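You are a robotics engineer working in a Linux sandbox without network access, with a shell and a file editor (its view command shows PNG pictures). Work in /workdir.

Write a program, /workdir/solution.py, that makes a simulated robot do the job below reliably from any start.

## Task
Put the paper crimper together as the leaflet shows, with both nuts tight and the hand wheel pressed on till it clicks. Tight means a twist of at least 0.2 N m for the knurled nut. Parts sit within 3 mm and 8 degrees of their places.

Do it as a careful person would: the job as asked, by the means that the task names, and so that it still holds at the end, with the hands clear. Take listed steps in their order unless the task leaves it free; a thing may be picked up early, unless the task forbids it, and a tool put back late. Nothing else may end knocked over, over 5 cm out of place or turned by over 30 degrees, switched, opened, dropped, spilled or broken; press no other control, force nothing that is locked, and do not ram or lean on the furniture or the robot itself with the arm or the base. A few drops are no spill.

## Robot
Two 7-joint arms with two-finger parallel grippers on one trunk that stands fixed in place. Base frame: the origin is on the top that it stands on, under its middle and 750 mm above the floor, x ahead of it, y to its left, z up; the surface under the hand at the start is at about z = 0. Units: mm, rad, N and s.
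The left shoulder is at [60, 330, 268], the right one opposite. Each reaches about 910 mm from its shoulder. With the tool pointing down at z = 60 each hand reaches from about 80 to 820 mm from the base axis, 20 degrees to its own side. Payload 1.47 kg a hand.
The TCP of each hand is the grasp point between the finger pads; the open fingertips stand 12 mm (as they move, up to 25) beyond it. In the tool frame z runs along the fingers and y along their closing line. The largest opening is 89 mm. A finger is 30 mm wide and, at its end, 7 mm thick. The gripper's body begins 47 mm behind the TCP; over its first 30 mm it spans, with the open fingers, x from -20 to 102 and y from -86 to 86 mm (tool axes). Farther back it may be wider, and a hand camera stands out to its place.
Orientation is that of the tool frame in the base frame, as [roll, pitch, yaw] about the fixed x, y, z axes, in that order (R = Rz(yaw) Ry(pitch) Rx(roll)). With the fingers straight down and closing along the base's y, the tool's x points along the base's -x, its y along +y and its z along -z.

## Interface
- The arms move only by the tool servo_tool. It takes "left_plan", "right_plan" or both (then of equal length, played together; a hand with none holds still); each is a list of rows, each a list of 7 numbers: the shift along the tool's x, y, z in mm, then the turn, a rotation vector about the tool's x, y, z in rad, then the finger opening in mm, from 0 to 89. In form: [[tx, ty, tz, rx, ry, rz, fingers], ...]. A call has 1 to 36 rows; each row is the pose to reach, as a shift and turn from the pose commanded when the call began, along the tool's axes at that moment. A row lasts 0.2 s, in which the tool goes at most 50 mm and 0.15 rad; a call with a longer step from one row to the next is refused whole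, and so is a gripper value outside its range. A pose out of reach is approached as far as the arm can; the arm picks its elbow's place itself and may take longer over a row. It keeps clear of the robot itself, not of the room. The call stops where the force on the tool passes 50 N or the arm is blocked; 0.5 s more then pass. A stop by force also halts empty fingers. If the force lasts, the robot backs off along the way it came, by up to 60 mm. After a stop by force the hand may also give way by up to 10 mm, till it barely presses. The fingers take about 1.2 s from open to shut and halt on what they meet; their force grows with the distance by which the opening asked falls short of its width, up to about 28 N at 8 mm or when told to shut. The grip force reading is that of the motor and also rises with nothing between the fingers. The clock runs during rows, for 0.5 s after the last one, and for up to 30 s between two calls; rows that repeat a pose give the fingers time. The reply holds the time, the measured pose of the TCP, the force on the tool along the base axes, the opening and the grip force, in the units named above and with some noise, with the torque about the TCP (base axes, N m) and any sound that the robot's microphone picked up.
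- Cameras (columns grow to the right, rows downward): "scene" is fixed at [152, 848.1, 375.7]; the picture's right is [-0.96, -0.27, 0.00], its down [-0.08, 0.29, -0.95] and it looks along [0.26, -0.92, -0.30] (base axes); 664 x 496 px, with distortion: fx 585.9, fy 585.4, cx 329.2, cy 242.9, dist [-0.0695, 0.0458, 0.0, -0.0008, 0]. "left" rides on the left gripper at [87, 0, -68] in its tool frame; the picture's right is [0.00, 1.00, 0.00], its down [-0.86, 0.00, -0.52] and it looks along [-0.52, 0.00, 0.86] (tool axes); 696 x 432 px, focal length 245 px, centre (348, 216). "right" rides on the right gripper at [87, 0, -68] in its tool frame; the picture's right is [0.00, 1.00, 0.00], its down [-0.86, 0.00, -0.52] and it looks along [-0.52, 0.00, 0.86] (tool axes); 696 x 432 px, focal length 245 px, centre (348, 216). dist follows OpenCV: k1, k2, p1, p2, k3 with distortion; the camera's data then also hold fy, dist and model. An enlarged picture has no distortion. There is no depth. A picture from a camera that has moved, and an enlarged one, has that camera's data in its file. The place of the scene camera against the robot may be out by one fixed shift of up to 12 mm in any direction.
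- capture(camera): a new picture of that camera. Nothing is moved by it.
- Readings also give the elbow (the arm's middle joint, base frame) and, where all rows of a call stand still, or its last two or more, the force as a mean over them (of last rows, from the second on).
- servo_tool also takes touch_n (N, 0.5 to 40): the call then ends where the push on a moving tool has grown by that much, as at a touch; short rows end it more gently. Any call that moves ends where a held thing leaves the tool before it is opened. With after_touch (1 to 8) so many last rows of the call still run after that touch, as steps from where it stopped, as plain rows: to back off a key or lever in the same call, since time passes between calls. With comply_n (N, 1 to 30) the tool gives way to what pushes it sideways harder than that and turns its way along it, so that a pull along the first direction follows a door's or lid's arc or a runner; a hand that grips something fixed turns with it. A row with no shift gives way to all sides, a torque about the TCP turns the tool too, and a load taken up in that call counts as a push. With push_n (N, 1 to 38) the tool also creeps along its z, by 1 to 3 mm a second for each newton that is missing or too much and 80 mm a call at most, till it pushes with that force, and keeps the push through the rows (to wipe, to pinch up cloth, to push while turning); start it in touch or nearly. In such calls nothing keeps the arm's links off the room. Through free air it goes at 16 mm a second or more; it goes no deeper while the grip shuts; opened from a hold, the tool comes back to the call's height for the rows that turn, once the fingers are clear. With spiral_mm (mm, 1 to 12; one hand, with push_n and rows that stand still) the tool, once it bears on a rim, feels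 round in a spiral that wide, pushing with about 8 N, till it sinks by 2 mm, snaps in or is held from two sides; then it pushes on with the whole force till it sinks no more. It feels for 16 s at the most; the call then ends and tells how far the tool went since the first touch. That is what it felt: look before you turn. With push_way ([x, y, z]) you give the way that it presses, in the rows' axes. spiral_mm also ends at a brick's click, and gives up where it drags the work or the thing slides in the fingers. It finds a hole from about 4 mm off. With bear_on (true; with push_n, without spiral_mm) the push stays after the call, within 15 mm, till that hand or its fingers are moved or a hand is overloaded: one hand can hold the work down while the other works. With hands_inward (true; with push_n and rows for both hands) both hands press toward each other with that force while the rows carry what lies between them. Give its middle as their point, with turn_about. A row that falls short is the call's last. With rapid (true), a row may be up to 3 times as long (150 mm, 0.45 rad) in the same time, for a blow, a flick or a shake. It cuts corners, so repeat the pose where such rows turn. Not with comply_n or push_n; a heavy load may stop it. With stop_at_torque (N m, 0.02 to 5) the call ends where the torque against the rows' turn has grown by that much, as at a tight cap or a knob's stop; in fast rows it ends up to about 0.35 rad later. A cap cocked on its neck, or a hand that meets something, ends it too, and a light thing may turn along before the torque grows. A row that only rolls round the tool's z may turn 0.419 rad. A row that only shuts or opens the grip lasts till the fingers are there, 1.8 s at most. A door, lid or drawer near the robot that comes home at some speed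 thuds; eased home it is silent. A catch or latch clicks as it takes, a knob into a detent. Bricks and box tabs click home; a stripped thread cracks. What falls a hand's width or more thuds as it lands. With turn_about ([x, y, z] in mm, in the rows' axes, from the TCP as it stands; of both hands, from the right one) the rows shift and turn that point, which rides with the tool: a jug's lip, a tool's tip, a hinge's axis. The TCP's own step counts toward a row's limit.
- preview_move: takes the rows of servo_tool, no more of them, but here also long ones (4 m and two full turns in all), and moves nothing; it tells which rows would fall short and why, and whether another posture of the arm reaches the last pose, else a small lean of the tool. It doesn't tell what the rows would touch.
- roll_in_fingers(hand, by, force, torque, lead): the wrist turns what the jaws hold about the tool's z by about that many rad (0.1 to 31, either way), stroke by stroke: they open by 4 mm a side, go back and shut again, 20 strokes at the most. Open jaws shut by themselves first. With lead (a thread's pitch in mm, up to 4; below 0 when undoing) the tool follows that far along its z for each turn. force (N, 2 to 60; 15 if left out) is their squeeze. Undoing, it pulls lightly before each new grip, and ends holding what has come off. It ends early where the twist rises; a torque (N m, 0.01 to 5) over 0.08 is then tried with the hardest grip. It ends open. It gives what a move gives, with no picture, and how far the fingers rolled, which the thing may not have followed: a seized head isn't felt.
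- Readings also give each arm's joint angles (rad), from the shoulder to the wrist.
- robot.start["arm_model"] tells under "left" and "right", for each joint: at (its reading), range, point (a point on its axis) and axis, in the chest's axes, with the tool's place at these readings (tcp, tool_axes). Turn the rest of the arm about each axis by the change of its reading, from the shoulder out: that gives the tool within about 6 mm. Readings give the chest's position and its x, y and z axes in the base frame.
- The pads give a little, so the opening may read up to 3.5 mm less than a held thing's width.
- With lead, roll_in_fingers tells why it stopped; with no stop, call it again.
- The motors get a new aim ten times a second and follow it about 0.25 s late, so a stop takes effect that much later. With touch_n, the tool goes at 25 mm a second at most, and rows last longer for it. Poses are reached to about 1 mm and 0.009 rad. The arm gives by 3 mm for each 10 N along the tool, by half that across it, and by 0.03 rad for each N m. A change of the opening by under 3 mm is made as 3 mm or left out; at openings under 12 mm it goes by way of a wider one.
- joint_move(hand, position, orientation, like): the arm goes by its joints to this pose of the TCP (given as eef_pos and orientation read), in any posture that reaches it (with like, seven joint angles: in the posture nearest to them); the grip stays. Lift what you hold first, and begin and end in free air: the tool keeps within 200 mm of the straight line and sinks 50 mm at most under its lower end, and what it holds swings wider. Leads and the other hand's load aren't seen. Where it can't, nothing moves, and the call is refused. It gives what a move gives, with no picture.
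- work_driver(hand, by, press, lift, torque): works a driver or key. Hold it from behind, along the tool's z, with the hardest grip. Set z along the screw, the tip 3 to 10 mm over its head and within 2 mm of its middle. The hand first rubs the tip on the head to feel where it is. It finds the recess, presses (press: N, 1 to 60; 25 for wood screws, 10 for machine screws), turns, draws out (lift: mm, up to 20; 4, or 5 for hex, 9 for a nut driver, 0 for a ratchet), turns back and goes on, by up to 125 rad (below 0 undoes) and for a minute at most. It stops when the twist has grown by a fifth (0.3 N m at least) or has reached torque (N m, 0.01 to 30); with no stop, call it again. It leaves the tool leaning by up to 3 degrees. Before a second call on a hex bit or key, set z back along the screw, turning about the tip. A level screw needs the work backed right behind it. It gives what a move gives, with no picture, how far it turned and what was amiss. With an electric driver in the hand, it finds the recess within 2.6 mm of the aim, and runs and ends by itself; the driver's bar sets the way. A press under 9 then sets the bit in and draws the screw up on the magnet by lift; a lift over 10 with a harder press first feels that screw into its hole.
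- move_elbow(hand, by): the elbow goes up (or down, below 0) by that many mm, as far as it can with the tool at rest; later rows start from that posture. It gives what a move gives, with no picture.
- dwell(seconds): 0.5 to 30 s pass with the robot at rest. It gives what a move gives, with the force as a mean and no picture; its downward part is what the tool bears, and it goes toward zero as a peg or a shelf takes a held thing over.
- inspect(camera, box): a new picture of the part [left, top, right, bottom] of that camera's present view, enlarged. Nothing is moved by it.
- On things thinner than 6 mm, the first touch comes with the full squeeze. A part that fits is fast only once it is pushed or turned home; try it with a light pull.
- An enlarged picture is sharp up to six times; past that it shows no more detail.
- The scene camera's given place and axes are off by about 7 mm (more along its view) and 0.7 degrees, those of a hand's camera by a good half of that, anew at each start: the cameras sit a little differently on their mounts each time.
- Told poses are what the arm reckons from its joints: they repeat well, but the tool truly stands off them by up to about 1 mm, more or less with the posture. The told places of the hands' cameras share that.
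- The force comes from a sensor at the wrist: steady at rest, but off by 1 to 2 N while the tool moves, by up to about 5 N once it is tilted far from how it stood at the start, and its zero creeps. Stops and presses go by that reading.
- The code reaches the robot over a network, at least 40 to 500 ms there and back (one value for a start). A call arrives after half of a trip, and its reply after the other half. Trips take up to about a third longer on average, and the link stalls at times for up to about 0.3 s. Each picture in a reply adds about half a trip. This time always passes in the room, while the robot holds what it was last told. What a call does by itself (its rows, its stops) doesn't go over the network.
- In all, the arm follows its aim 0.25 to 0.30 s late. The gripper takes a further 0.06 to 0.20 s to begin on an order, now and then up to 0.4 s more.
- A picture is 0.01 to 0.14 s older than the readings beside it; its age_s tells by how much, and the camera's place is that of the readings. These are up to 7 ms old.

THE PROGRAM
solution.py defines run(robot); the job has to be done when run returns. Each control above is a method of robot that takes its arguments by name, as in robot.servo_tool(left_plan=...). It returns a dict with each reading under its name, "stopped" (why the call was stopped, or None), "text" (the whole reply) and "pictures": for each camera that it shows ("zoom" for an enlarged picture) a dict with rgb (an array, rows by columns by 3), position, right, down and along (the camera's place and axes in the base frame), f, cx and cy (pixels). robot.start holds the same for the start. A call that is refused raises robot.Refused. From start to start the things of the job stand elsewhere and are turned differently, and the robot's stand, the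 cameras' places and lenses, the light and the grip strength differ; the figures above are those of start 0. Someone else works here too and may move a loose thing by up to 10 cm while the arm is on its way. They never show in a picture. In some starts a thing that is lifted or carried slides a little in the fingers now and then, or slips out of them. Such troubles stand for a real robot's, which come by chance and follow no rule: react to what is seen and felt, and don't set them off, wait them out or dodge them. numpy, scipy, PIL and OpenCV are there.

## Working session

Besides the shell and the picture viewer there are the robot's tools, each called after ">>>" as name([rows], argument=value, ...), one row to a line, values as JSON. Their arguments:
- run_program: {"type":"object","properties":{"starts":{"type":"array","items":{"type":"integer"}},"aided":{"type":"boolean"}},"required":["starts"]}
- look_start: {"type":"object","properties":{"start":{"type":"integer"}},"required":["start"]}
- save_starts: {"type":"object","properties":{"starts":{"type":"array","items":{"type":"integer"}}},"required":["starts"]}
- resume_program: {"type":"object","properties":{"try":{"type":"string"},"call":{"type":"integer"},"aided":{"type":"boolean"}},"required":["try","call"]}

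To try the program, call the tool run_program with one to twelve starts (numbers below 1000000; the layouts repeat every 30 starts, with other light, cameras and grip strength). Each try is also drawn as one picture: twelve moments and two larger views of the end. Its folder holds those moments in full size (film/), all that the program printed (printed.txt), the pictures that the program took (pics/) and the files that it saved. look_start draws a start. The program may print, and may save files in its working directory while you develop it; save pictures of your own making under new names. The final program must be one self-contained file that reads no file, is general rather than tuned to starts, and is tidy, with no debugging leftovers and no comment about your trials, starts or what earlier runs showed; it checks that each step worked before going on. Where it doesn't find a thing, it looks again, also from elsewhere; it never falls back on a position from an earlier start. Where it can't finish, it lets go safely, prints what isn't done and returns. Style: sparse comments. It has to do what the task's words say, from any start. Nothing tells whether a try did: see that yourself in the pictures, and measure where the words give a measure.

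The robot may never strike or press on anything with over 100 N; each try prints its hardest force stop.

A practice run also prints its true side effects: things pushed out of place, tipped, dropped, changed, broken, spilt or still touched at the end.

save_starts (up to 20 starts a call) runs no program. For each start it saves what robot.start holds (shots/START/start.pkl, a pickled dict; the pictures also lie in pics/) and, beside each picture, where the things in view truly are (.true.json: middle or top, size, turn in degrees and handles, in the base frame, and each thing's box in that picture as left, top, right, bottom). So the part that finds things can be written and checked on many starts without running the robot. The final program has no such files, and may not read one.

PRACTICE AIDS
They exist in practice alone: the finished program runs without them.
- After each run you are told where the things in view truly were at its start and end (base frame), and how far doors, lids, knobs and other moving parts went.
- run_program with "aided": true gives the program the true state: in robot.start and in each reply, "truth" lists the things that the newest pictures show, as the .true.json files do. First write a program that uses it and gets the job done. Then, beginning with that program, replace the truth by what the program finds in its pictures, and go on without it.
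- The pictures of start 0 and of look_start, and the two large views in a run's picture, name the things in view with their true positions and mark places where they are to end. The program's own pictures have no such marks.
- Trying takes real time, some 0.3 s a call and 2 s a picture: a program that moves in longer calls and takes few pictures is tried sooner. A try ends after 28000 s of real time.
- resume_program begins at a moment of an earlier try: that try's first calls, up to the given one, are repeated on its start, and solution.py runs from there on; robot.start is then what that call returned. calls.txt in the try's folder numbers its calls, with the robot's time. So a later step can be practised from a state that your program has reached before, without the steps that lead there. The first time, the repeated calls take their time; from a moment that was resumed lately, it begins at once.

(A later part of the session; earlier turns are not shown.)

```bash
cd /workdir && wc -l src/*.py && cat src/a_geom.py src/c_arm.py
```

```text
  224 src/a_geom.py
  155 src/b_vision.py
  199 src/c_arm.py
   70 src/d_parts.py
  143 src/e_table.py
  162 src/f_plan.py
  487 src/g_job.py
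 1440 total
"""Assembles the paper crimper: blocks, rollers, bridge plate, nuts and hand wheel."""
import itertools
from collections import namedtuple
from functools import cache, cached_property

import cv2
import numpy as np
from scipy import ndimage
from scipy.spatial.transform import Rotation

X, Y, Z = np.eye(3)
FULL = 2 * np.pi
DOWN = np.diag([-1.0, 1.0, -1.0])


class Failed(Exception):
    """A step did not work this time."""


class Lost(Failed):
    """A part has come to lie somewhere unknown."""


class Hopeless(Exception):
    """The job can't be finished."""


# ---------------------------------------------------------------- poses

def rot(v):
    return cv2.Rodrigues(np.asarray(v, float))[0]


def rotvec(R):
    return Rotation.from_matrix(R).as_rotvec()


def unit(v):
    return v / np.maximum(np.linalg.norm(v, axis=-1, keepdims=True), 1e-9)


def pose(p=(0, 0, 0), R=np.eye(3)):
    T = np.eye(4)
    T[:3, :3], T[:3, 3] = R, p
    return T


def turn(v):
    return pose(R=rot(v))


def inv(T):
    return pose(-T[:3, :3].T @ T[:3, 3], T[:3, :3].T)


def apply(T, points):
    return np.asarray(points, float) @ T[:3, :3].T + T[:3, 3]


def shifted(T, d):
    return pose(T[:3, 3] + d, T[:3, :3])


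def nudged(T, d):
    return pose(T[:3, 3] + d[:3], rot(d[3:6]) @ T[:3, :3])


def between(A, B):
    return np.r_[B[:3, 3] - A[:3, 3], rotvec(B[:3, :3] @ A[:3, :3].T)]


def apart(A, B):
    d = between(A, B)
    return np.linalg.norm(d[:3]), np.linalg.norm(d[3:])


def alike(A, B, shift, angle):
    d, a = apart(A, B)
    return d < shift and a < angle


def align(a, b):
    """The least rotation that takes direction a to direction b."""
    axis = np.cross(a, b)
    if np.linalg.norm(axis) < 1e-9:
        axis = np.cross(a, [0.6, 0.8, 0.01])
    return rot(unit(axis) * np.arccos(np.clip(np.dot(a, b), -1, 1)))


def level(T):
    """The pose set upright on the table."""
    return pose(T[:3, 3] * [1, 1, 0], align(T[:3, 2], Z) @ T[:3, :3])


def ring(n):
    a = np.arange(n) * 2 * np.pi / n
    return np.c_[np.cos(a), np.sin(a), np.zeros(n)]


def ry(a):
    c, s, o = np.cos(a), np.sin(a), np.zeros_like(a)
    return np.stack([c, o, s, o, o + 1, o, -s, o, c], -1).reshape(-1, 3, 3)


def rz(a):
    c, s, o = np.cos(a), np.sin(a), np.zeros_like(a)
    return np.stack([c, -s, o, s, c, o, o, o, o + 1], -1).reshape(-1, 3, 3)


# ---------------------------------------------------------------- shapes

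class Shape:
    """Boxes (middle, size, rounding), cylinders along z (x, y, z0, z1, radius, rounding, height of 12 lobes)
    and hole rims (x, y, z, radius; below 0 on an underside)."""

    def __init__(self, boxes=(), cylinders=(), holes=(), step=2.5):
        self.boxes = np.array(boxes, float).reshape(-1, 7)
        self.cylinders = np.array([[*c, 0][:7] for c in cylinders], float).reshape(-1, 7)
        rows = []

        def add(p, tangent, face_a, face_b, radius):
            rows.append(np.c_[np.hstack(np.broadcast_arrays(p, tangent, face_a, face_b)), np.full(len(p), radius)])

        def along(length):
            n = max(2, int(length / step))
            return ((np.arange(n)[:, None] + 0.5) / n * 2 - 1) * (1 - min(0.3, 2 / length))

        for box in self.boxes:
            half = np.diag(box[3:6] / 2 - box[6])
            for i, u, v in itertools.product(range(3), (-1, 1), (-1, 1)):
                t, a, b = half[i], u * half[i - 1], v * half[i - 2]
                add(box[:3] + a + b + along(box[3 + i]) * t, unit(t), unit(a), unit(b), box[6])
        for x, y, z0, z1, radius, r, lobe in self.cylinders:
            n = ring(max(16, int(7 * radius / step)))
            rim = n * (radius - r + lobe * np.cos(12 * np.arctan2(n[:, 1:2], n[:, :1])))
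            for z, u in ((z0 + r, -1), (z1 - r, 1)):
                add([x, y, z] + rim, unit(np.roll(rim, -1, 0) - np.roll(rim, 1, 0)), n, u * Z, r)
                if not lobe:
                    add([x, y, (z0 + z1) / 2] + along(z1 - z0) * Z * ((z1 - z0) / 2 - r), u * Z, 0 * Z, 0 * Z, radius)
        for x, y, z, radius in holes:
            n = ring(max(24, int(10 * abs(radius) / step)))
            add([x, y, z] + n * abs(radius), np.cross(Z, n), np.sign(radius) * Z, np.sign(radius) * Z, 0)
        self.p, self.t, self.a, self.b, self.r = np.split(np.vstack(rows), [3, 6, 9, 12], axis=1)
        self.solids = [b[:3] + b[3:6] / 2 * list(itertools.product((-1, 1), repeat=3)) for b in self.boxes]
        self.solids += [np.vstack([[x, y, z] + ring(16) * radius for z in (z0, z1)])
                        for x, y, z0, z1, radius, *_ in self.cylinders]
        self.corners = np.vstack(self.solids)
        self.middle = np.average([s.mean(0) for s in self.solids], 0, [np.ptp(s, axis=0).prod() for s in self.solids])
        self.radius = np.linalg.norm(self.corners - self.middle, axis=1).max()

    def edges(self, eye):
        """Edge points as seen from eye: their places, which face it, which are mere creases."""
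        view = unit(eye - self.p)
        a, b = (self.a * view).sum(1), (self.b * view).sum(1)
        out, mid = unit(np.cross(self.t, view)), self.a + self.b
        out *= np.where((out * mid).sum(1) < 0, -1, 1)[:, None]
        crease = np.minimum(a, b) > 0.08
        out[crease] = unit(mid[crease])
        return self.p + self.r * out, (np.maximum(a, b) > 0.08) | ~mid.any(1), crease & (self.r[:, 0] > 0)

    def cover(self, points, eye, grow=0.0):
        """How far along the way from each point to the eye the shape last stands in it: 0 where it doesn't."""
        d = eye - points
        d[np.abs(d) < 1e-6] = 1e-6
        mid = (self.boxes[:, :3] - points[:, None]) / d[:, None]
        half = (self.boxes[:, 3:6] / 2 + grow - 0.3 * self.boxes[:, 6:]) / np.abs(d[:, None])
        c, g = self.cylinders, grow - 0.3 * self.cylinders[:, 5]
        e = points[:, None, :2] - c[:, :2]
        a, b = (d[:, :2] ** 2).sum(1)[:, None], (e * d[:, None, :2]).sum(2)
        root = np.sqrt(np.maximum(b * b - a * ((e * e).sum(2) - (c[:, 4] - c[:, 6] + g) ** 2), 0))
        z0, z1 = (c[:, 2] - g - points[:, 2:]) / d[:, 2:], (c[:, 3] + g - points[:, 2:]) / d[:, 2:]
        near = np.c_[(mid - half).max(2), np.maximum((-b - root) / a, np.minimum(z0, z1))]
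        far = np.c_[(mid + half).min(2), np.minimum((root - b) / a, np.maximum(z0, z1))]
        return (far * ((near < far) & (near < 1))).max(1, initial=0)


def cover(things, points, eye, grow=0.0):
    covers = [shape.cover(apply(inv(T), points), apply(inv(T), eye), grow) for shape, T in things]
    return np.max([np.zeros(len(points)), *covers], 0)


SLOT_X, POST_Y = 50.0, 17.2
BASE_TOP, POST_TOP, STUD_TOP = 12.5, 111.3, 139.0
ENDS = (-1, 1)

FRAME = Shape([[0, 0, BASE_TOP / 2, 150, 110, BASE_TOP, 1.5]]
              + [[u * SLOT_X, v * POST_Y, POST_TOP / 2 + 1, 11.8, 17.7, POST_TOP - 2, 1] for u in ENDS for v in ENDS],
              [[u * SLOT_X, u * POST_Y, POST_TOP - 2, STUD_TOP, 4, 1.5] for u in ENDS], step=4)
BLOCK = Shape([[u * 8.2, 0, 0, 3.25, 26, 26, 0.8] for u in ENDS] + [[0, 0, 0, 13.2, 15.6, 26, 0.8]], step=1.5)
NUT = Shape(cylinders=[[0, 0, -3, 9.5, 13.1, 1], [0, 0, -9.5, -2.5, 8, 0.5]],
            holes=[[0, 0, 9.5, 4.35], [0, 0, -9.5, -4.35]], step=1.5)
BRIDGE = Shape([[0, 0, 4.5, 128, 52, 9, 0.01], [0, 0, 15, 32, 14.2, 26, 2]],
               holes=[[u * SLOT_X, u * POST_Y, 9, 4.75] for u in ENDS], step=3)
TOP_ROLLER = Shape(cylinders=[[0, 0, -39, 39, 15, 1.5], [0, 0, -59.5, -37, 7.7, 0.5], [0, 0, 37, 59.5, 7.7, 0.5]], step=2)
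DRIVE_ROLLER = Shape(cylinders=[[0, 0, -39, 39, 15, 1.5], [0, 0, -59.5, -37, 7.7, 0.5], [0, 0, 37, 65.4, 7.7, 0.5],
                                [0, 0, 63, 82, 5, 0.8]], step=2)
WHEEL = Shape(cylinders=[[0, 0, -7.6, 6.4, 23, 0, 0.65], [0, 0, 5, 9.5, 20, 0, 0.55], [0, 0, -15.5, -5, 12, 0]],
              holes=[[0, 0, -15.5, -5.1]], step=1.2)


def fingertip(opening):
    return np.sqrt(55 ** 2 - (opening / 2 - 9) ** 2) - 29.9


def finger_boxes(opening):
    """The fingers and their links in the tool frame, the two pads first."""
    w, tip, knuckle = opening / 2, fingertip(opening), 56 - 0.14 * opening
    pieces = [(31, 0, 6.6, 0, 41), (16, 6.5, 12.5, 9, 41), (28, 2, 21, 39, 75),
              (12, 20, 33, 45, 93), (12, 32, 42, 54, 93), (12, 41, knuckle, 63, 93)]
    return np.array([[0, u * (w + (y0 + y1) / 2), tip - (z0 + z1) / 2, width, y1 - y0, z1 - z0, 0]
                     for width, y0, y1, z0, z1 in pieces for u in ENDS])


BODY_BOXES = np.array([[6, 0, -75, 54, 104, 54, 0], [0, 0, -132, 76, 96, 62, 0], [0, 0, -215, 86, 90, 104, 0],
                       [-43, 0, -102, 26, 32, 44, 0], [91, 0, -84, 38, 30, 37, 0], [55, 0, -109, 40, 12, 40, 0]], float)


def skin(boxes, step):
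    """Points on the faces of boxes."""
    points = [np.zeros((0, 3))]
    for box in boxes:
        grid = np.array(list(itertools.product(*(np.linspace(-1, 1, int(size / step + 1.9)) for size in box[3:6]))))
        points.append(box[:3] + grid[np.abs(grid).max(1) == 1] * box[3:6] / 2)
    return np.vstack(points)


# ---------------------------------------------------------------- the arms

CAMERA = pose([86.6, 0, -67.5], np.c_[Y, [-0.856, 0, -0.517], [-0.517, 0, 0.856]])
UPPER_ARM, FOREARM = np.array([52.5, 0, 293]), np.array([-77.5, 0, 342.5])
HAND = skin([*finger_boxes(38), *BODY_BOXES], 18)
TRAVEL_HEIGHT = 195
MOST_STRAIN = 1.45

Posture = namedtuple("Posture", "strain joints elbow wrist")


class Arm:
    def __init__(self, robot, side):
        self.robot, self.side = robot, side
        model = robot.start["arm_model"][side]
        self.limits = np.array(model["range"])
        self.shoulder = np.array(robot.start["chest position"]) + model["point"][0]
        self.outward = np.array([1, np.sign(self.shoulder[1]), 1])
        self.mirror = np.where(np.arange(7) % 2, 1, np.sign(model["axis"][0][2]))
        self.mount, self.tint, self.heard = np.eye(4), None, ""
        self.read(robot.start)
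        self.aim, self.asked = self.T, 89.0
        self.kind, self.width, self.held, self.upward = None, 0.0, None, Z
        self.parked = False

    def call(self, control, **arguments):
        try:
            return self.read(getattr(self.robot, control)(**arguments))
        except self.robot.Refused as why:
            raise Failed(f"{control} was refused: {why}") from None

    def read(self, reply):
        def get(name):
            return np.array(reply[f"{self.side}_{name}"], float)
        self.T = pose(get("eef_pos"), Rotation.from_euler("xyz", get("orientation")).as_matrix())
        self.joints, self.opening = get("joint angles"), float(get("opening"))
        self.force, self.torque = get("ft_force"), get("torque")
        self.heard += reply.get("heard") or ""
        return reply

    def postures(self, T):
        """Joint angles, elbow and wrist for each of a range of angles of the last joint."""
        q7 = np.linspace(-2.9, 2.9, 59)
        R6 = T[:3, :3] @ rz(np.pi - q7)
        wrist = T[:3, 3] - 150 * T[:3, 2] + R6 @ [76, 0, -97]
        d = wrist - self.shoulder
        a, b = np.linalg.norm(UPPER_ARM), np.linalg.norm(FOREARM)
        with np.errstate(invalid="ignore"):
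            q4 = (np.arccos(((d * d).sum(1) - a * a - b * b) / (2 * a * b))
                  + np.arctan2(UPPER_ARM[0], UPPER_ARM[2]) - np.arctan2(FOREARM[0], FOREARM[2]))
            v = ry(-q4) @ UPPER_ARM + FOREARM
            d6 = np.einsum("nij,ni->nj", R6, d)
            q6 = np.arctan2(-d6[:, 0], d6[:, 2]) - np.arccos(v[:, 2] / np.hypot(d6[:, 0], d6[:, 2]))
        R5 = R6 @ ry(-q6)
        d5 = np.einsum("nij,ni->nj", R5, d) * np.sign(v[:, :1])
        q5 = -np.arctan2(d5[:, 1], d5[:, 0])
        R3 = R5 @ rz(-q5) @ ry(-q4)
        w = np.where(R3[:, 2, 0] < 0, 1, -1)
        q = np.c_[np.arctan2(w * R3[:, 1, 2], w * R3[:, 0, 2]), w * np.arccos(np.clip(R3[:, 2, 2], -1, 1)),
                  np.arctan2(w * R3[:, 2, 1], -w * R3[:, 2, 0]), q4, q5, q6, q7]
        return q * self.mirror, self.shoulder + R3 @ UPPER_ARM, wrist

    def crowding(self, R, origins):
        """For each place of the tool, what it costs to be that near to the arms' columns or the mast between them."""
        x, y, z = np.moveaxis(HAND @ R.T + np.reshape(origins, (-1, 1, 3)), 2, 0)
        column = np.hypot(x - self.shoulder[0], np.abs(y) - abs(self.shoulder[1])) - 85 - 6 * (z < 45)
        room = np.minimum(column, np.hypot(x, y) - 70).min(1)
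        return np.where(room > 0, 0.1 * np.maximum(12 - room, 0), np.inf)

    def posture(self, T):
        """The easiest posture for a pose. Its strain is infinite where there is none."""
        q, elbow, wrist = self.postures(T)
        room = np.minimum(q - self.limits[:, 0], self.limits[:, 1] - q).min(1)
        strain = (4 * np.maximum(0.3 - room, 0) + np.maximum(540 - elbow[:, 2], 0) / 150
                  + 0.3 * np.abs(q[:, 4]) + 2 * np.maximum(0.5 - q[:, 5], 0))
        strain[~((room > 0.03) & (q[:, 5] > 0.15) & (elbow[:, 2] > 300) & (wrist[:, 2] > 130))] = np.inf
        i = strain.argmin()
        return Posture(strain[i], q[i], elbow[i], wrist[i])

    def rows(self, targets, steps):
        rows, last, back = [], self.aim, inv(self.aim)
        for target, step in zip(targets, steps):
            d = between(last, target)
            n = max(1, int(np.ceil(max(np.linalg.norm(d[:3]) / step, np.linalg.norm(d[3:]) / 0.13))))
            for k in range(1, n + 1):
                T = back @ nudged(last, d * k / n)
                rows.append([*map(float, T[:3, 3]), *map(float, rotvec(T[:3, :3])), self.asked])
            last = target
        return rows

    def play(self, rows, **options):
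        return self.call("servo_tool", **{self.side + "_plan": rows}, **options)

    def note_aim(self, aim):
        """Rows count from the commanded pose, which the arm meets only to half a step."""
        give = 0.6 + 0.3 * np.linalg.norm(self.force), 0.005 + 0.03 * np.linalg.norm(self.torque)
        bound = np.repeat(give, 3)
        self.aim = nudged(self.T, np.clip(between(self.T, aim), -bound, bound))

    def check_load(self):
        if self.kind and self.opening < self.width - 5:
            self.call("dwell", seconds=0.7)
            self.width = self.opening
            if self.opening < 8:
                self.kind = None
                raise Lost("it slipped out of the fingers")

    def move(self, *targets, step=30, **options):
        """Goes in straight lines through the poses, step mm a row. Tells whether nothing stopped it."""
        steps = np.broadcast_to(step, len(targets)).astype(float)
        while len(rows := self.rows(targets, steps)) > 35 and steps.min() < 45:
            steps = np.minimum(steps * 1.1, 45)
        start, stopped = self.aim, self.play(rows + rows[-1:], **options)["stopped"]
        if not stopped:
            self.note_aim(targets[-1])
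        elif "row's line" in stopped:
            d = between(start, targets[-1])
            self.note_aim(nudged(start, d * (between(start, self.T)[:3] @ d[:3]) / max(d[:3] @ d[:3], 1e-6)))
        else:
            self.aim = self.T
        self.check_load()
        return not stopped

    def reach(self, T, step=30):
        self.move(T, step=step)
        if not alike(self.T, T, 3, 0.04):
            raise Failed(f"the {self.side} hand fell short")

    def grip(self, opening):
        self.asked = float(np.clip(opening, 0, 89))
        self.kind = self.kind if opening == 0 else None
        self.play([[0.0] * 6 + [self.asked]] * 3)

    def spin(self, angle, lead=0.0, **options):
        """Rolls the tool about its own axis, advancing by lead in a turn."""
        n = int(abs(angle) / 0.41) + 1
        rows = [[0.0, 0.0, float(lead * a / FULL), 0.0, 0.0, float(a), self.asked] for a in np.linspace(0, angle, n + 1)[1:]]
        aim, stopped = self.aim, self.play(rows, **options)["stopped"]
        self.note_aim(self.T if stopped else aim @ pose(Z * lead * angle / FULL, rot(Z * angle)))
        return not stopped

    def raised(self, T):
        """The pose, lifted until the hand and its load pass over everything."""
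        points = np.vstack([HAND, apply(self.held, self.kind.shape.corners)]) if self.kind else HAND
        return shifted(T, Z * max(0, TRAVEL_HEIGHT - apply(T, points)[:, 2].min()))

    def rise(self):
        up = self.raised(self.aim)
        if up[2, 3] > self.aim[2, 3] + 5:
            self.move(up, step=40)

    def travel(self, T):
        """Goes up, and over to above the pose."""
        self.rise()
        self.parked, over, posture = False, self.raised(T), self.posture(T)
        like = posture.joints if posture.strain < np.inf else self.joints
        angles = Rotation.from_matrix(over[:3, :3]).as_euler("xyz")
        self.call("joint_move", hand=self.side, position=over[:3, 3].tolist(), orientation=angles.tolist(),
                  like=like.tolist())
        self.note_aim(over)
        self.check_load()
        if not alike(self.T, over, 5, 0.06):
            raise Failed(f"the {self.side} arm stopped on its way")

    def face(self, eyes, target):
        """Brings the camera to one of the eyes, looking at the target. Tells whether it got there."""
        options = []
        for eye, roll in itertools.product(eyes, np.arange(16) * FULL / 16):
            T = self.raised(pose(eye, align(Z, unit(target - eye)) @ rot(Z * roll)) @ inv(CAMERA))
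            posture = self.posture(T)
            if T[2, 2] < -0.6 and posture.strain < 2 and self.crowding(T[:3, :3], T[:3, 3]) == 0:
                options.append((posture.strain + 2.5 * T[2, 2] + 0.05 * np.abs(posture.joints - self.joints).max(), T))
        for _, T in sorted(options, key=lambda option: option[0])[:12:3]:
            try:
                self.travel(T)
                return True
            except Failed:
                continue
        return False

    def park(self):
        if not self.parked:
            self.parked = self.face([self.outward * [250, y, 420] for y in (560, 520)], self.outward * [280, 430, 0])

    def capture(self):
        return View(self.robot.capture(camera=self.side)["pictures"][self.side], self)

    def look(self, points, border=8.0):
        """An enlarged picture that holds the points."""
        q = apply(inv(self.T @ CAMERA @ self.mount), np.reshape(points, (-1, 3)))
        depth = np.maximum(q[:, 2:], 30)
        uv, size = 245 * q[:, :2] / depth + [348, 216], np.array([696, 432])
        scale = np.clip(((np.ptp(uv, axis=0) + 490 * border / depth.mean()) / size).max(), 1 / 6, 1)
        half = size * scale / 2
        mid = np.clip((uv.min(0) + uv.max(0)) / 2, half, size - half)
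        box = np.r_[mid - half, mid + half].round().astype(int).tolist()
        return View(self.robot.inspect(camera=self.side, box=box)["pictures"]["zoom"], self)
```

```bash
cd /workdir && cat src/g_job.py
```

```text
# ---------------------------------------------------------------- the job

SURVEY = [([240, 620, 400], [270, 430, 0]), ([430, 370, 400], [300, 330, 0]),
          ([210, 200, 400], [270, 230, 0]), ([420, 110, 400], [300, 130, 0])]
ON_FLOOR = [3, 3, 1, 0.005, 0.005, 0.03]
OFFSETS = [(0, 0), (0, 0), (1, 0), (-1, 0), (0, 1), (0, -1), (1, 1), (-1, -1), (1, -1), (-1, 1), (2, 0), (-2, 0), (0, 2), (0, -2)]
GOOD_FIT = 0.4
AXLE_HEIGHT, NUT_ON_STUD, NUT_HOME, PITCH, TIGHT = 47.7, 138.5, 130.0, 1.25, 0.35


class Seat:
    """A part's place in the frame's axes. Coming in against way, it can first touch at lead from there."""

    def __init__(self, place, lead, R=np.eye(3), way=Z):
        self.T, self.lead, self.way = pose(place, R), lead, way


def in_slots(z):
    return [Seat([u * SLOT_X, 0, z], POST_TOP + 13 - z) for u in ENDS]


def roller_seat(z, end):
    return Seat([0, 0, z], POST_TOP + 8 - z, np.c_[end * Y, Z, end * X])


def wheel_seat(end):
    return Seat([end * 80.8, 0, AXLE_HEIGHT], 18, np.c_[end * Y, Z, end * X], end * X)


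def on_studs():
    return [Seat([u * SLOT_X, u * POST_Y, NUT_ON_STUD], STUD_TOP + 9.5 - NUT_ON_STUD) for u in ENDS]


def eyes_around(point, angles, radii, height=310):
    return [np.r_[point[:2], height] + rot(Z * a) @ X * r for a in angles for r in radii]


class Job:
    def __init__(self, robot):
        self.arms = [Arm(robot, "left"), Arm(robot, "right")]
        self.frame, self.table, self.entered = None, None, None
        self.built, self.loose, self.spurned = [], {}, []

    # what is where

    def standing(self):
        return [(FRAME, self.frame)] + [(kind.shape, self.frame @ seat.T) for kind, seat in self.built]

    def ground(self):
        return np.maximum(self.table.ground, np.minimum(relief(FRAME, self.frame), BASE_TOP))

    def room(self, without=None, ahead=()):
        hull = self.table.heights()
        if without:
            hull = np.where(cv2.dilate(relief(*without), disc(4)) > 0, self.table.ground, hull)
        known = np.max([self.table.ground] + [relief(*thing) for thing in (*self.standing(), *ahead)], 0)
        return Room(hull, known, self.spurned)

    def goals(self, kind, seats):
        return [Goal(self.frame @ seat.T @ spin, 0.0, kind.drop, seat) for seat in seats for spin in kind.spins]

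    def use(self, arm):
        for other in self.arms:
            if other is not arm:
                other.park()
        return arm

    def arm_near(self, point):
        return self.use(self.arms[int(point[1] < 0)])

    def survey(self):
        """Looks over the whole table with both hands. The first time, it also calibrates their cameras on the frame."""
        views = []
        for arm in self.arms:
            self.use(arm).grip(89)
            wide = [arm.capture() for eye, target in SURVEY if arm.face([arm.outward * eye], arm.outward * target)]
            new = arm.tint is None
            if new:
                arm.tint = np.median([view.hues()[:330:4, ::4].reshape(-1, 3) for view in wide], (0, 1))
            views += wide
            F, close = self.spot_frame(views), []
            for angle in FULL * (np.arange(4) + 0.5) / 4 * arm.outward[1]:
                if arm.face(eyes_around(F[:3, 3], angle + np.array([-0.4, 0, 0.4]), (80, 130)), F[:3, 3] + 60 * Z):
                    views.append(arm.capture())
                    close.append(arm.look(apply(F, FRAME.corners), 12))
            F, score = fit(FRAME, calibrate(arm, close, F) if new else F, close, COARSE + FINE)
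            if score < GOOD_FIT - 0.1:
                arm.tint = None if new else arm.tint
                raise Failed("the frame was not found")
            self.frame = F
        self.table = Table(views)
        self.table.take(FRAME, self.frame)
        self.loose = {kind: self.spots(kind, views) for kind in KINDS}

    def spot_frame(self, views):
        for place, yaw in spots(BASE, views):
            poses = [pose(np.r_[place, 0], rot(Z * (yaw + a))) for a in (0, np.pi)]
            return poses[0] if self.frame is None else min(poses, key=lambda F: apart(F, self.frame)[1])
        raise Failed("the frame was not found")

    def spots(self, kind, views):
        things = self.standing()[0 if kind is PLATE else 1:]
        return spots(kind, views, cv2.dilate(sum((relief(*thing) for thing in things), np.zeros(GRID)), disc(4)))

    def examine(self, kind, place, yaw):
        """Looks at a place from three sides. Gives the pose of the part there, or None, and the wide pictures."""
        arm, heights = self.arm_near(place), self.room().heights
        target = np.r_[place, self.ground()[cells(place)] + 13]
        outward = np.arctan2(*(place - arm.shoulder[:2])[::-1])
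        wide, close = [], []
        for angle in outward + np.array([-2.1, 0, 2.1]):
            eyes = eyes_around(target, angle + np.linspace(-0.8, 0.8, 5), (100, 170))
            rays = np.linspace(target, eyes, 60)[6:]
            hidden = (heights[cells(rays)] > rays[..., 2]).sum(0)
            if arm.face([eye for eye, n in zip(eyes, hidden) if n <= hidden.min()], target) or arm.face(eyes, target):
                wide.append(arm.capture())
                close.append(arm.look(target + np.vstack([np.eye(3), -np.eye(3)]) * kind.shape.radius, 12))
                self.table.carve(wide[-1])
        if len(close) < 2:
            return None, wide
        T, score = locate(kind, close, place, yaw, self.ground(), self.standing())
        for spot in self.loose[IDLER][:1] if kind is DRIVE else ():
            neighbour, agreement = locate(IDLER, wide, *spot, self.ground())
            if agreement > GOOD_FIT:
                self.table.take(TOP_ROLLER, neighbour)
                self.table.put(TOP_ROLLER, neighbour)
        return (T if score > GOOD_FIT else None), wide

    def find(self, kind):
        """Yields the poses of loose parts of a kind. Where one is gone, it looks round about, then everywhere."""
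        for again in range(2):
            if again or self.table is None:
                self.survey()
            queue, tried = self.loose[kind][:3], []
            while queue and len(tried) < 5:
                place, yaw = queue.pop(0)
                tried.append(place)
                T, wide = self.examine(kind, place, yaw)
                if T is not None:
                    yield T
                elif wide:
                    self.forget(place)
                    known = tried + [spot for spot, _ in queue]
                    fresh = [s for s in self.spots(kind, wide) if np.linalg.norm(s[0] - place) < 160
                             and np.linalg.norm(known - s[0], axis=1).min() > 8]
                    queue = fresh[:1] + queue

    def forget(self, place, radius=20):
        for kind, found in self.loose.items():
            self.loose[kind] = [spot for spot in found if np.linalg.norm(spot[0] - place) > radius]

    def see_frame(self, arm):
        """Fits the frame anew as this hand sees it from where it is."""
        def refit(F, reaches):
            self.frame = F
            others = self.standing()[1:] + ([(arm.kind.shape, arm.T @ arm.held)] if arm.kind else [])
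            return fit(FRAME, F, [view], reaches, others, (level(F), np.eye(3), ON_FLOOR))
        old, view = self.frame, arm.look(apply(self.frame, FRAME.corners))
        F, score = refit(old, NEAR[1:] + FINE[2:])
        if score < GOOD_FIT:
            F, score = max((F, score), refit(old, COARSE + FINE), key=lambda t: t[1])
        if score < GOOD_FIT - 0.1:
            view = arm.capture()
            F, score = refit(self.spot_frame([view]), COARSE)
            view = arm.look(apply(F, FRAME.corners))
            F, score = refit(F, NEAR + FINE)
        self.frame = F if score > GOOD_FIT - 0.1 else old
        if self.frame is old:
            raise Failed("the frame is not where it was")
        return view

    def see_load(self, arm):
        """Fits the part in the fingers anew: it may have slid."""
        shape, T = arm.kind.shape, arm.T @ arm.held
        view, axes = arm.look(apply(T, shape.corners), 7), arm.T[:3, :3]

        def refit(x, z, angle):
            start = nudged(T, np.r_[axes @ [x, 0, z], axes[:, 1] * angle])
            return fit(shape, start, [view], NEAR[1:] + FINE[2:], self.standing(), (start, axes, [2, 1, 2, 0.02, 0.05, 0.02]))
        first = refit(0, 0, 0)
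        best = max((refit(x, z, a) for x, z in ((0, 0), (4, 0), (-4, 0), (0, 4), (-3, 7), (3, 7)) for a in (-0.2, 0, 0.2)),
                   key=lambda t: t[1])
        T, score = best if best[1] > first[1] + 0.03 else first
        if score < GOOD_FIT - 0.1:
            raise Failed(f"the {arm.kind.name} sits badly in the fingers")
        arm.held = inv(view.tool) @ T

    def see_stub(self, arm, seat):
        """Centres the wheel's seat on the stub, which has some play in the slots."""
        D = next(self.frame @ s.T for kind, s in self.built if kind is DRIVE)
        others = [(WHEEL, arm.T @ arm.held)] + [thing for thing in self.standing() if thing[0] is not DRIVE_ROLLER]
        D, score = fit(DRIVE_ROLLER, D, [arm.look(apply(D, [0, 0, 72]), 22)], NEAR[2:] + FINE[2:], others,
                       (D, self.frame[:3, :3], [1, 1, 0.3, 0.01, 0.003, 0.01]))
        tip = apply(inv(self.frame) @ D, [0, 0, 82])
        if score > GOOD_FIT - 0.1:
            seat.T[1:3, 3] = np.clip(tip[1:], [-1.5, AXLE_HEIGHT - 1], [1.5, AXLE_HEIGHT + 1])

    def seated(self, kind, seat):
        """Whether the part is seen on its seat, from one of the sides that show most of it."""
        def in_sight(eye):
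            points, facing, _ = kind.shape.edges(apply(inv(T), eye))
            return np.mean(cover(self.standing(), apply(T, points[facing]), eye) == 0)
        T = self.frame @ seat.T
        arm = next((arm for arm in self.arms if not arm.parked), self.arms[0])
        eyes = sorted(eyes_around(T[:3, 3], np.arange(12) * FULL / 12, [170], 290), key=in_sight, reverse=True)
        for choice in (eyes[:2], eyes[2:4], eyes[4:6]):
            if self.use(arm).face(choice, T[:3, 3]):
                self.see_frame(arm)
                T = self.frame @ seat.T
                view, prior = arm.look(apply(T, kind.shape.corners)), (T, self.frame[:3, :3], [0.6, 0.4, 1.5, 0.02, 0.02, 0.02])
                found, score = max((fit(kind.shape, T @ spin, [view], NEAR[1:] + FINE[2:], self.standing(), (T @ spin, *prior[1:]))
                                    for spin in ([turn(Z * a) for a in np.arange(4) * FULL / 48] if kind is HAND_WHEEL else [np.eye(4)])),
                                   key=lambda t: t[1])
                if score > GOOD_FIT - 0.1 and apart(found, T)[0] < 2.5 and overlap(kind, found, [view], self.standing()) > 0.15:
                    return True
        return False

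    # moving a part

    def plan(self, kind, T, seats, shifts=0):
        """A grasp that takes the part to a seat, else one that first lays it down more handily."""
        room, goals = self.room((kind.shape, T)), self.goals(kind, seats)
        direct = room.search(self.arms, kind, T, goals)
        if direct and direct.cost < 5.5:
            return direct
        places = room.clearings(self.table.ground, T[:2, 3])
        options = [(direct.cost, direct)] if direct else []
        for rank, rest in enumerate(kind.rests[:3]):
            rests = resting_goals(kind, kind.ups([rest]), places)
            for _ in range(3):
                plan = room.search(self.arms, kind, T, rests)
                onward = plan and room.search(self.arms, kind, kind.tidied(plan.goal.T), goals)
                if plan:
                    cost = max(plan.cost, onward.cost) + 1 if onward else plan.cost + (5 + 1.5 * rank) * (1 + shifts)
                    options.append((cost + 3 * kind.smooth, plan))
                if not plan or rank > 1 or onward and onward.cost < 4.5:
                    break
                rests = [goal for goal in rests if not alike(goal.T, plan.goal.T, 40, 0.9)]
        if not options:
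            return room.search(self.arms, kind, T, resting_goals(kind, [T[2, :3]], places), rough=True)
        return min(options, key=lambda option: option[0])[1]

    def pick(self, kind, T, plan):
        arm, P = self.use(plan.arm), T @ plan.tool
        way = unit(Z - P[:3, 1] * P[2, 1])
        self.spurned.append(P)
        arm.travel(shifted(P, way * 50))
        arm.grip(plan.width + plan.gap)
        arm.reach(shifted(P, way * 50))
        self.spurned.pop()
        view = arm.look(apply(T, kind.shape.corners), 10)
        found, score = fit(kind.shape, T, [view], NEAR[1:] + FINE[2:], self.standing(), (T, np.eye(3), [1.5, 1.5, 0.3, 0.004, 0.004, 0.02]))
        if score < GOOD_FIT - 0.1 or apart(found, T)[0] > 4 or overlap(kind, found, [view], self.standing()) < 0.15:
            raise Failed("it is no longer where it was")
        P = found @ plan.tool
        self.spurned.append(P)
        if not arm.move(shifted(P, way * 8), P, step=(5, 2.5), touch_n=6) and between(P, arm.aim)[2] > 2.5:
            raise Failed("something is in the fingers' way")
        arm.reach(shifted(P, way * max(0.0, 0.4 * (arm.force[2] - 3))), 3)
        arm.grip(0)
        if not (12 if plan.rough else plan.width - 4) < arm.opening < plan.width + 3:
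            arm.grip(plan.width + plan.gap)
            raise Failed("the fingers did not close on it")
        self.spurned.pop()
        arm.kind, arm.held, arm.upward = kind, inv(arm.T) @ found, found[2, :3]
        arm.width = round(arm.opening + 0.5) if plan.rough else plan.width
        arm.held[1, 3] = inv(plan.tool)[1, 3]
        self.table.take(kind.shape, T)
        self.forget(T[:2, 3], kind.shape.radius * 0.9)
        arm.move(shifted(arm.aim, Z * 20), arm.raised(arm.aim), step=(7, 30))

    def release(self, arm):
        arm.grip(arm.width + GAPS[1] + 1)
        way = unit(Z - arm.aim[:3, 1] * arm.aim[2, 1])
        clear = shifted(arm.aim, way * 30)
        arm.move(clear, arm.raised(clear), step=(12, 35))
        arm.grip(70)

    def set_down(self, arm, goals, blind=False):
        kind, room = arm.kind, self.room()
        arm.travel(room.best_goal(arm, goals)[0].T @ inv(arm.held))
        if not blind:
            self.see_load(arm)
        goal, lift = room.best_goal(arm, goals)
        P = shifted(goal.T, Z * max(lift, 0.5)) @ inv(arm.held)
        arm.reach(shifted(P, Z * 45))
        if not arm.move(shifted(P, Z * 8), P, step=(5, 2), touch_n=5):
            if between(P, arm.aim)[2] > 4:
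                self.table.put(HAND_WHEEL.shape, goal.T)
                raise Failed("something lies where it was to go")
            arm.move(shifted(P, Z * max(0.5, between(P, arm.aim)[2])), step=3)
        self.release(arm)
        self.table.put(kind.shape, goal.T)
        length = goal.T[:3, np.ptp(kind.shape.corners, axis=0).argmax()]
        self.loose[kind].insert(0, (apply(goal.T, kind.shape.middle)[:2], np.arctan2(length[1], length[0])))

    def insert(self, arm, seats):
        """Brings the held part over a seat, lines it up by sight, and feels it in."""
        kind = arm.kind

        def at(distance, offset=(0, 0)):
            sides = np.array([np.cross(Y, seat.way), Y])
            return self.frame @ shifted(seat.T, seat.way * distance + offset @ sides) @ spin @ inv(arm.held)

        goal, _ = self.room().best_goal(arm, self.goals(kind, seats))
        for _ in range(3):
            seat, spin = goal.seat, inv(self.frame @ goal.seat.T) @ goal.T
            self.entered = seat
            arm.travel(at(seat.lead + 6))
            self.see_load(arm)
            self.see_frame(arm)
            goal, lift = self.room().best_goal(arm, self.goals(kind, [seat]))
            spin = inv(self.frame @ seat.T) @ goal.T
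            if alike(arm.T, arm.raised(at(seat.lead + 6)), 40, 0.4):
                break
        gap, arm.heard = 5 if kind is HAND_WHEEL else max(lift, 0.7), ""
        arm.reach(shifted(at(seat.lead + 6), Z * 40))
        if kind is HAND_WHEEL:
            self.see_frame(arm)
            self.see_stub(arm, seat)
        if not arm.move(at(seat.lead + 6), step=5, touch_n=7):
            raise Failed("something is in the way to its seat")
        start = seat.lead + 4
        for n, offset in enumerate(np.array(OFFSETS, float)):
            if n < 2:
                self.see_load(arm)
                if kind is not HAND_WHEEL:
                    self.see_frame(arm)
            if start < seat.lead:
                offset = np.clip(offset, -1, 1)
            arm.move(at(start, offset), step=4)
            marks = np.maximum([start - 12, min(start - 12, gap + 9), gap], gap)
            went = arm.move(*(at(d, offset) for d in marks), step=(1.6, 5, 2), touch_n=7)
            left = between(at(0), arm.aim)[:3] @ self.frame[:3, :3] @ seat.way
            if went or left < gap + 1.5:
                break
            start = min(left + 6, seat.lead + 4)
            arm.move(at(start, offset), step=4)
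        else:
            arm.move(at(seat.lead + 6), step=6)
            raise Failed("it does not go in")
        if kind is HAND_WHEEL:
            self.press(arm, lambda d: at(d, offset))
        elif not went:
            arm.move(at(left + 1, offset), step=2)
        self.release(arm)

    def press(self, arm, at):
        for distance in np.arange(-1.5, -9.1, -1.5):
            arm.move(at(distance), step=1.5)
            if "snap" in arm.heard or "click" in arm.heard:
                arm.move(shifted(arm.aim, -unit(between(at(1), at(0))[:3]) * min(np.linalg.norm(arm.force) / 5, 3)), step=1.5)
                return
        arm.move(at(25), step=4)
        raise Failed("it did not click")

    def tighten(self, seat):
        """Runs a nut down its stud from above, then twists it tight."""
        def over(z, yaw):
            return pose(apply(self.frame, [*seat.T[:2, 3], z]) + Z * (fingertip(26) - 2), rot(Z * yaw) @ DOWN)

        def ease(option):
            posture = option[0].posture(over(NUT_ON_STUD, option[1]))
            return posture.strain + 0.3 * abs(posture.joints[6]) + 0.3 * option[0].parked

        arm, yaw = min(itertools.product(self.arms, np.arange(16) * FULL / 16), key=ease)
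        self.use(arm).travel(over(NUT_ON_STUD, yaw))
        arm.grip(38)
        arm.reach(over(NUT_ON_STUD + 35, yaw))
        self.see_frame(arm)
        if not arm.move(over(seat.T[2, 3], yaw), step=5, touch_n=7):
            raise Failed("something is in the way to the nut")
        for stroke in range(13):
            arm.grip(36)
            arm.spin(-2.65 - arm.joints[6])
            arm.grip(0)
            if abs(arm.opening - 26.4) > 3:
                arm.grip(38)
                self.entered = None
                raise Lost("it is not on its stud")
            if stroke == 0:
                arm.move(shifted(arm.aim, -Z), step=1)
            if not arm.spin(2.65 - arm.joints[6], PITCH, stop_at_torque=0.15):
                break
        arm.grip(36)
        arm.spin(-arm.joints[6])
        reply = arm.call("roll_in_fingers", hand=arm.side, by=8, force=15, lead=PITCH, torque=TIGHT)
        arm.aim, arm.width = arm.T, 30
        self.release(arm)
        seat.T[2, 3] = NUT_HOME
        if "torque asked" not in (reply["stopped"] or ""):
            raise Failed("the nut did not come tight")

    def recover(self):
        """Lifts both hands clear and sets down what they hold."""
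        for arm in self.arms:
            arm.rise()
            if arm.kind:
                self.entered = None
                places = self.room().clearings(self.table.ground, arm.T[:2, 3])
                self.set_down(arm, resting_goals(arm.kind, [arm.upward], places), blind=True)

    def fetch(self, kind, seats):
        """Finds a part, lays it more handily as often as needed, and brings it to a seat."""
        for shifts in range(5):
            plans = ((T, self.plan(kind, T, seats, shifts)) for T in self.find(kind))
            T, plan = next((pair for pair in plans if pair[1]), (None, None))
            if plan is None:
                raise Hopeless(f"no {kind.name} lies where it can be taken")
            self.pick(kind, T, plan)
            if plan.goal.seat:
                return self.insert(plan.arm, seats)
            self.set_down(plan.arm, [plan.goal], plan.rough)
        raise Failed("it does not come to lie handily")

    def install(self, kind, seats):
        """Puts one part of a kind on one of the seats, which it takes from the list."""
        for _ in range(10):
            try:
                self.recover()
                if self.entered is None:
                    self.fetch(kind, seats)
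                seat = self.entered
                if kind is KNURLED_NUT:
                    self.tighten(seat)
                self.entered = None
                if not self.seated(kind, seat):
                    raise Lost("it is not seen on its seat")
                self.built.append((kind, seat))
                return seats.remove(seat)
            except Failed as why:
                print(f"{kind.name}: {why}")
                if isinstance(why, Lost):
                    self.table = None
        raise Hopeless(f"the {kind.name} could not be fitted")

    def stub_end(self):
        """The end of the frame where the wheel will be easier to put on."""
        ahead = [(BRIDGE, self.frame @ pose(Z * POST_TOP))] + [(NUT, self.frame @ seat.T) for seat in on_studs()]
        place = self.room().clearings(self.table.ground, [300, 200])[0][0]
        T = HAND_WHEEL.standing(np.eye(3), place)
        room = self.room(ahead=ahead)

        def cost(end):
            plan = room.search(self.arms, HAND_WHEEL, T, self.goals(HAND_WHEEL, [wheel_seat(end)]))
            return plan.cost if plan else 100 - end * self.frame[0, 0]
        return min(ENDS, key=cost)

    def prepare(self):
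        for _ in range(3):
            try:
                for arm in self.arms:
                    arm.move(shifted(arm.aim, Z * max(5, 340 - arm.aim[2, 3])))
                return self.survey()
            except Failed as why:
                print(f"frame: {why}")
        raise Hopeless("the frame was not found")

    def assemble(self, todo):
        self.prepare()
        end = self.stub_end()
        seats = {BEARING_BLOCK: in_slots(27), DRIVE: [roller_seat(AXLE_HEIGHT, end)], IDLER: [roller_seat(76, 1)],
                 PRESSURE_BLOCK: in_slots(97), PLATE: [Seat(Z * POST_TOP, STUD_TOP - POST_TOP)],
                 KNURLED_NUT: on_studs(), HAND_WHEEL: [wheel_seat(end)]}
        while todo:
            self.install(todo[0], seats[todo[0]])
            todo.pop(0)

    def finish(self):
        for action in (self.recover, self.recover, *(arm.park for arm in self.arms)):
            try:
                action()
            except Failed as why:
                print(why)


def run(robot):
    job = Job(robot)
    todo = [BEARING_BLOCK] * 2 + [DRIVE, IDLER] + [PRESSURE_BLOCK] * 2 + [PLATE] + [KNURLED_NUT] * 2 + [HAND_WHEEL]
    try:
        job.assemble(todo)
        print("The crimper is together.")
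    except Hopeless as why:
        print(f"Stopped: {why}. Not fitted:", ", ".join(kind.name for kind in todo))
    job.finish()
```

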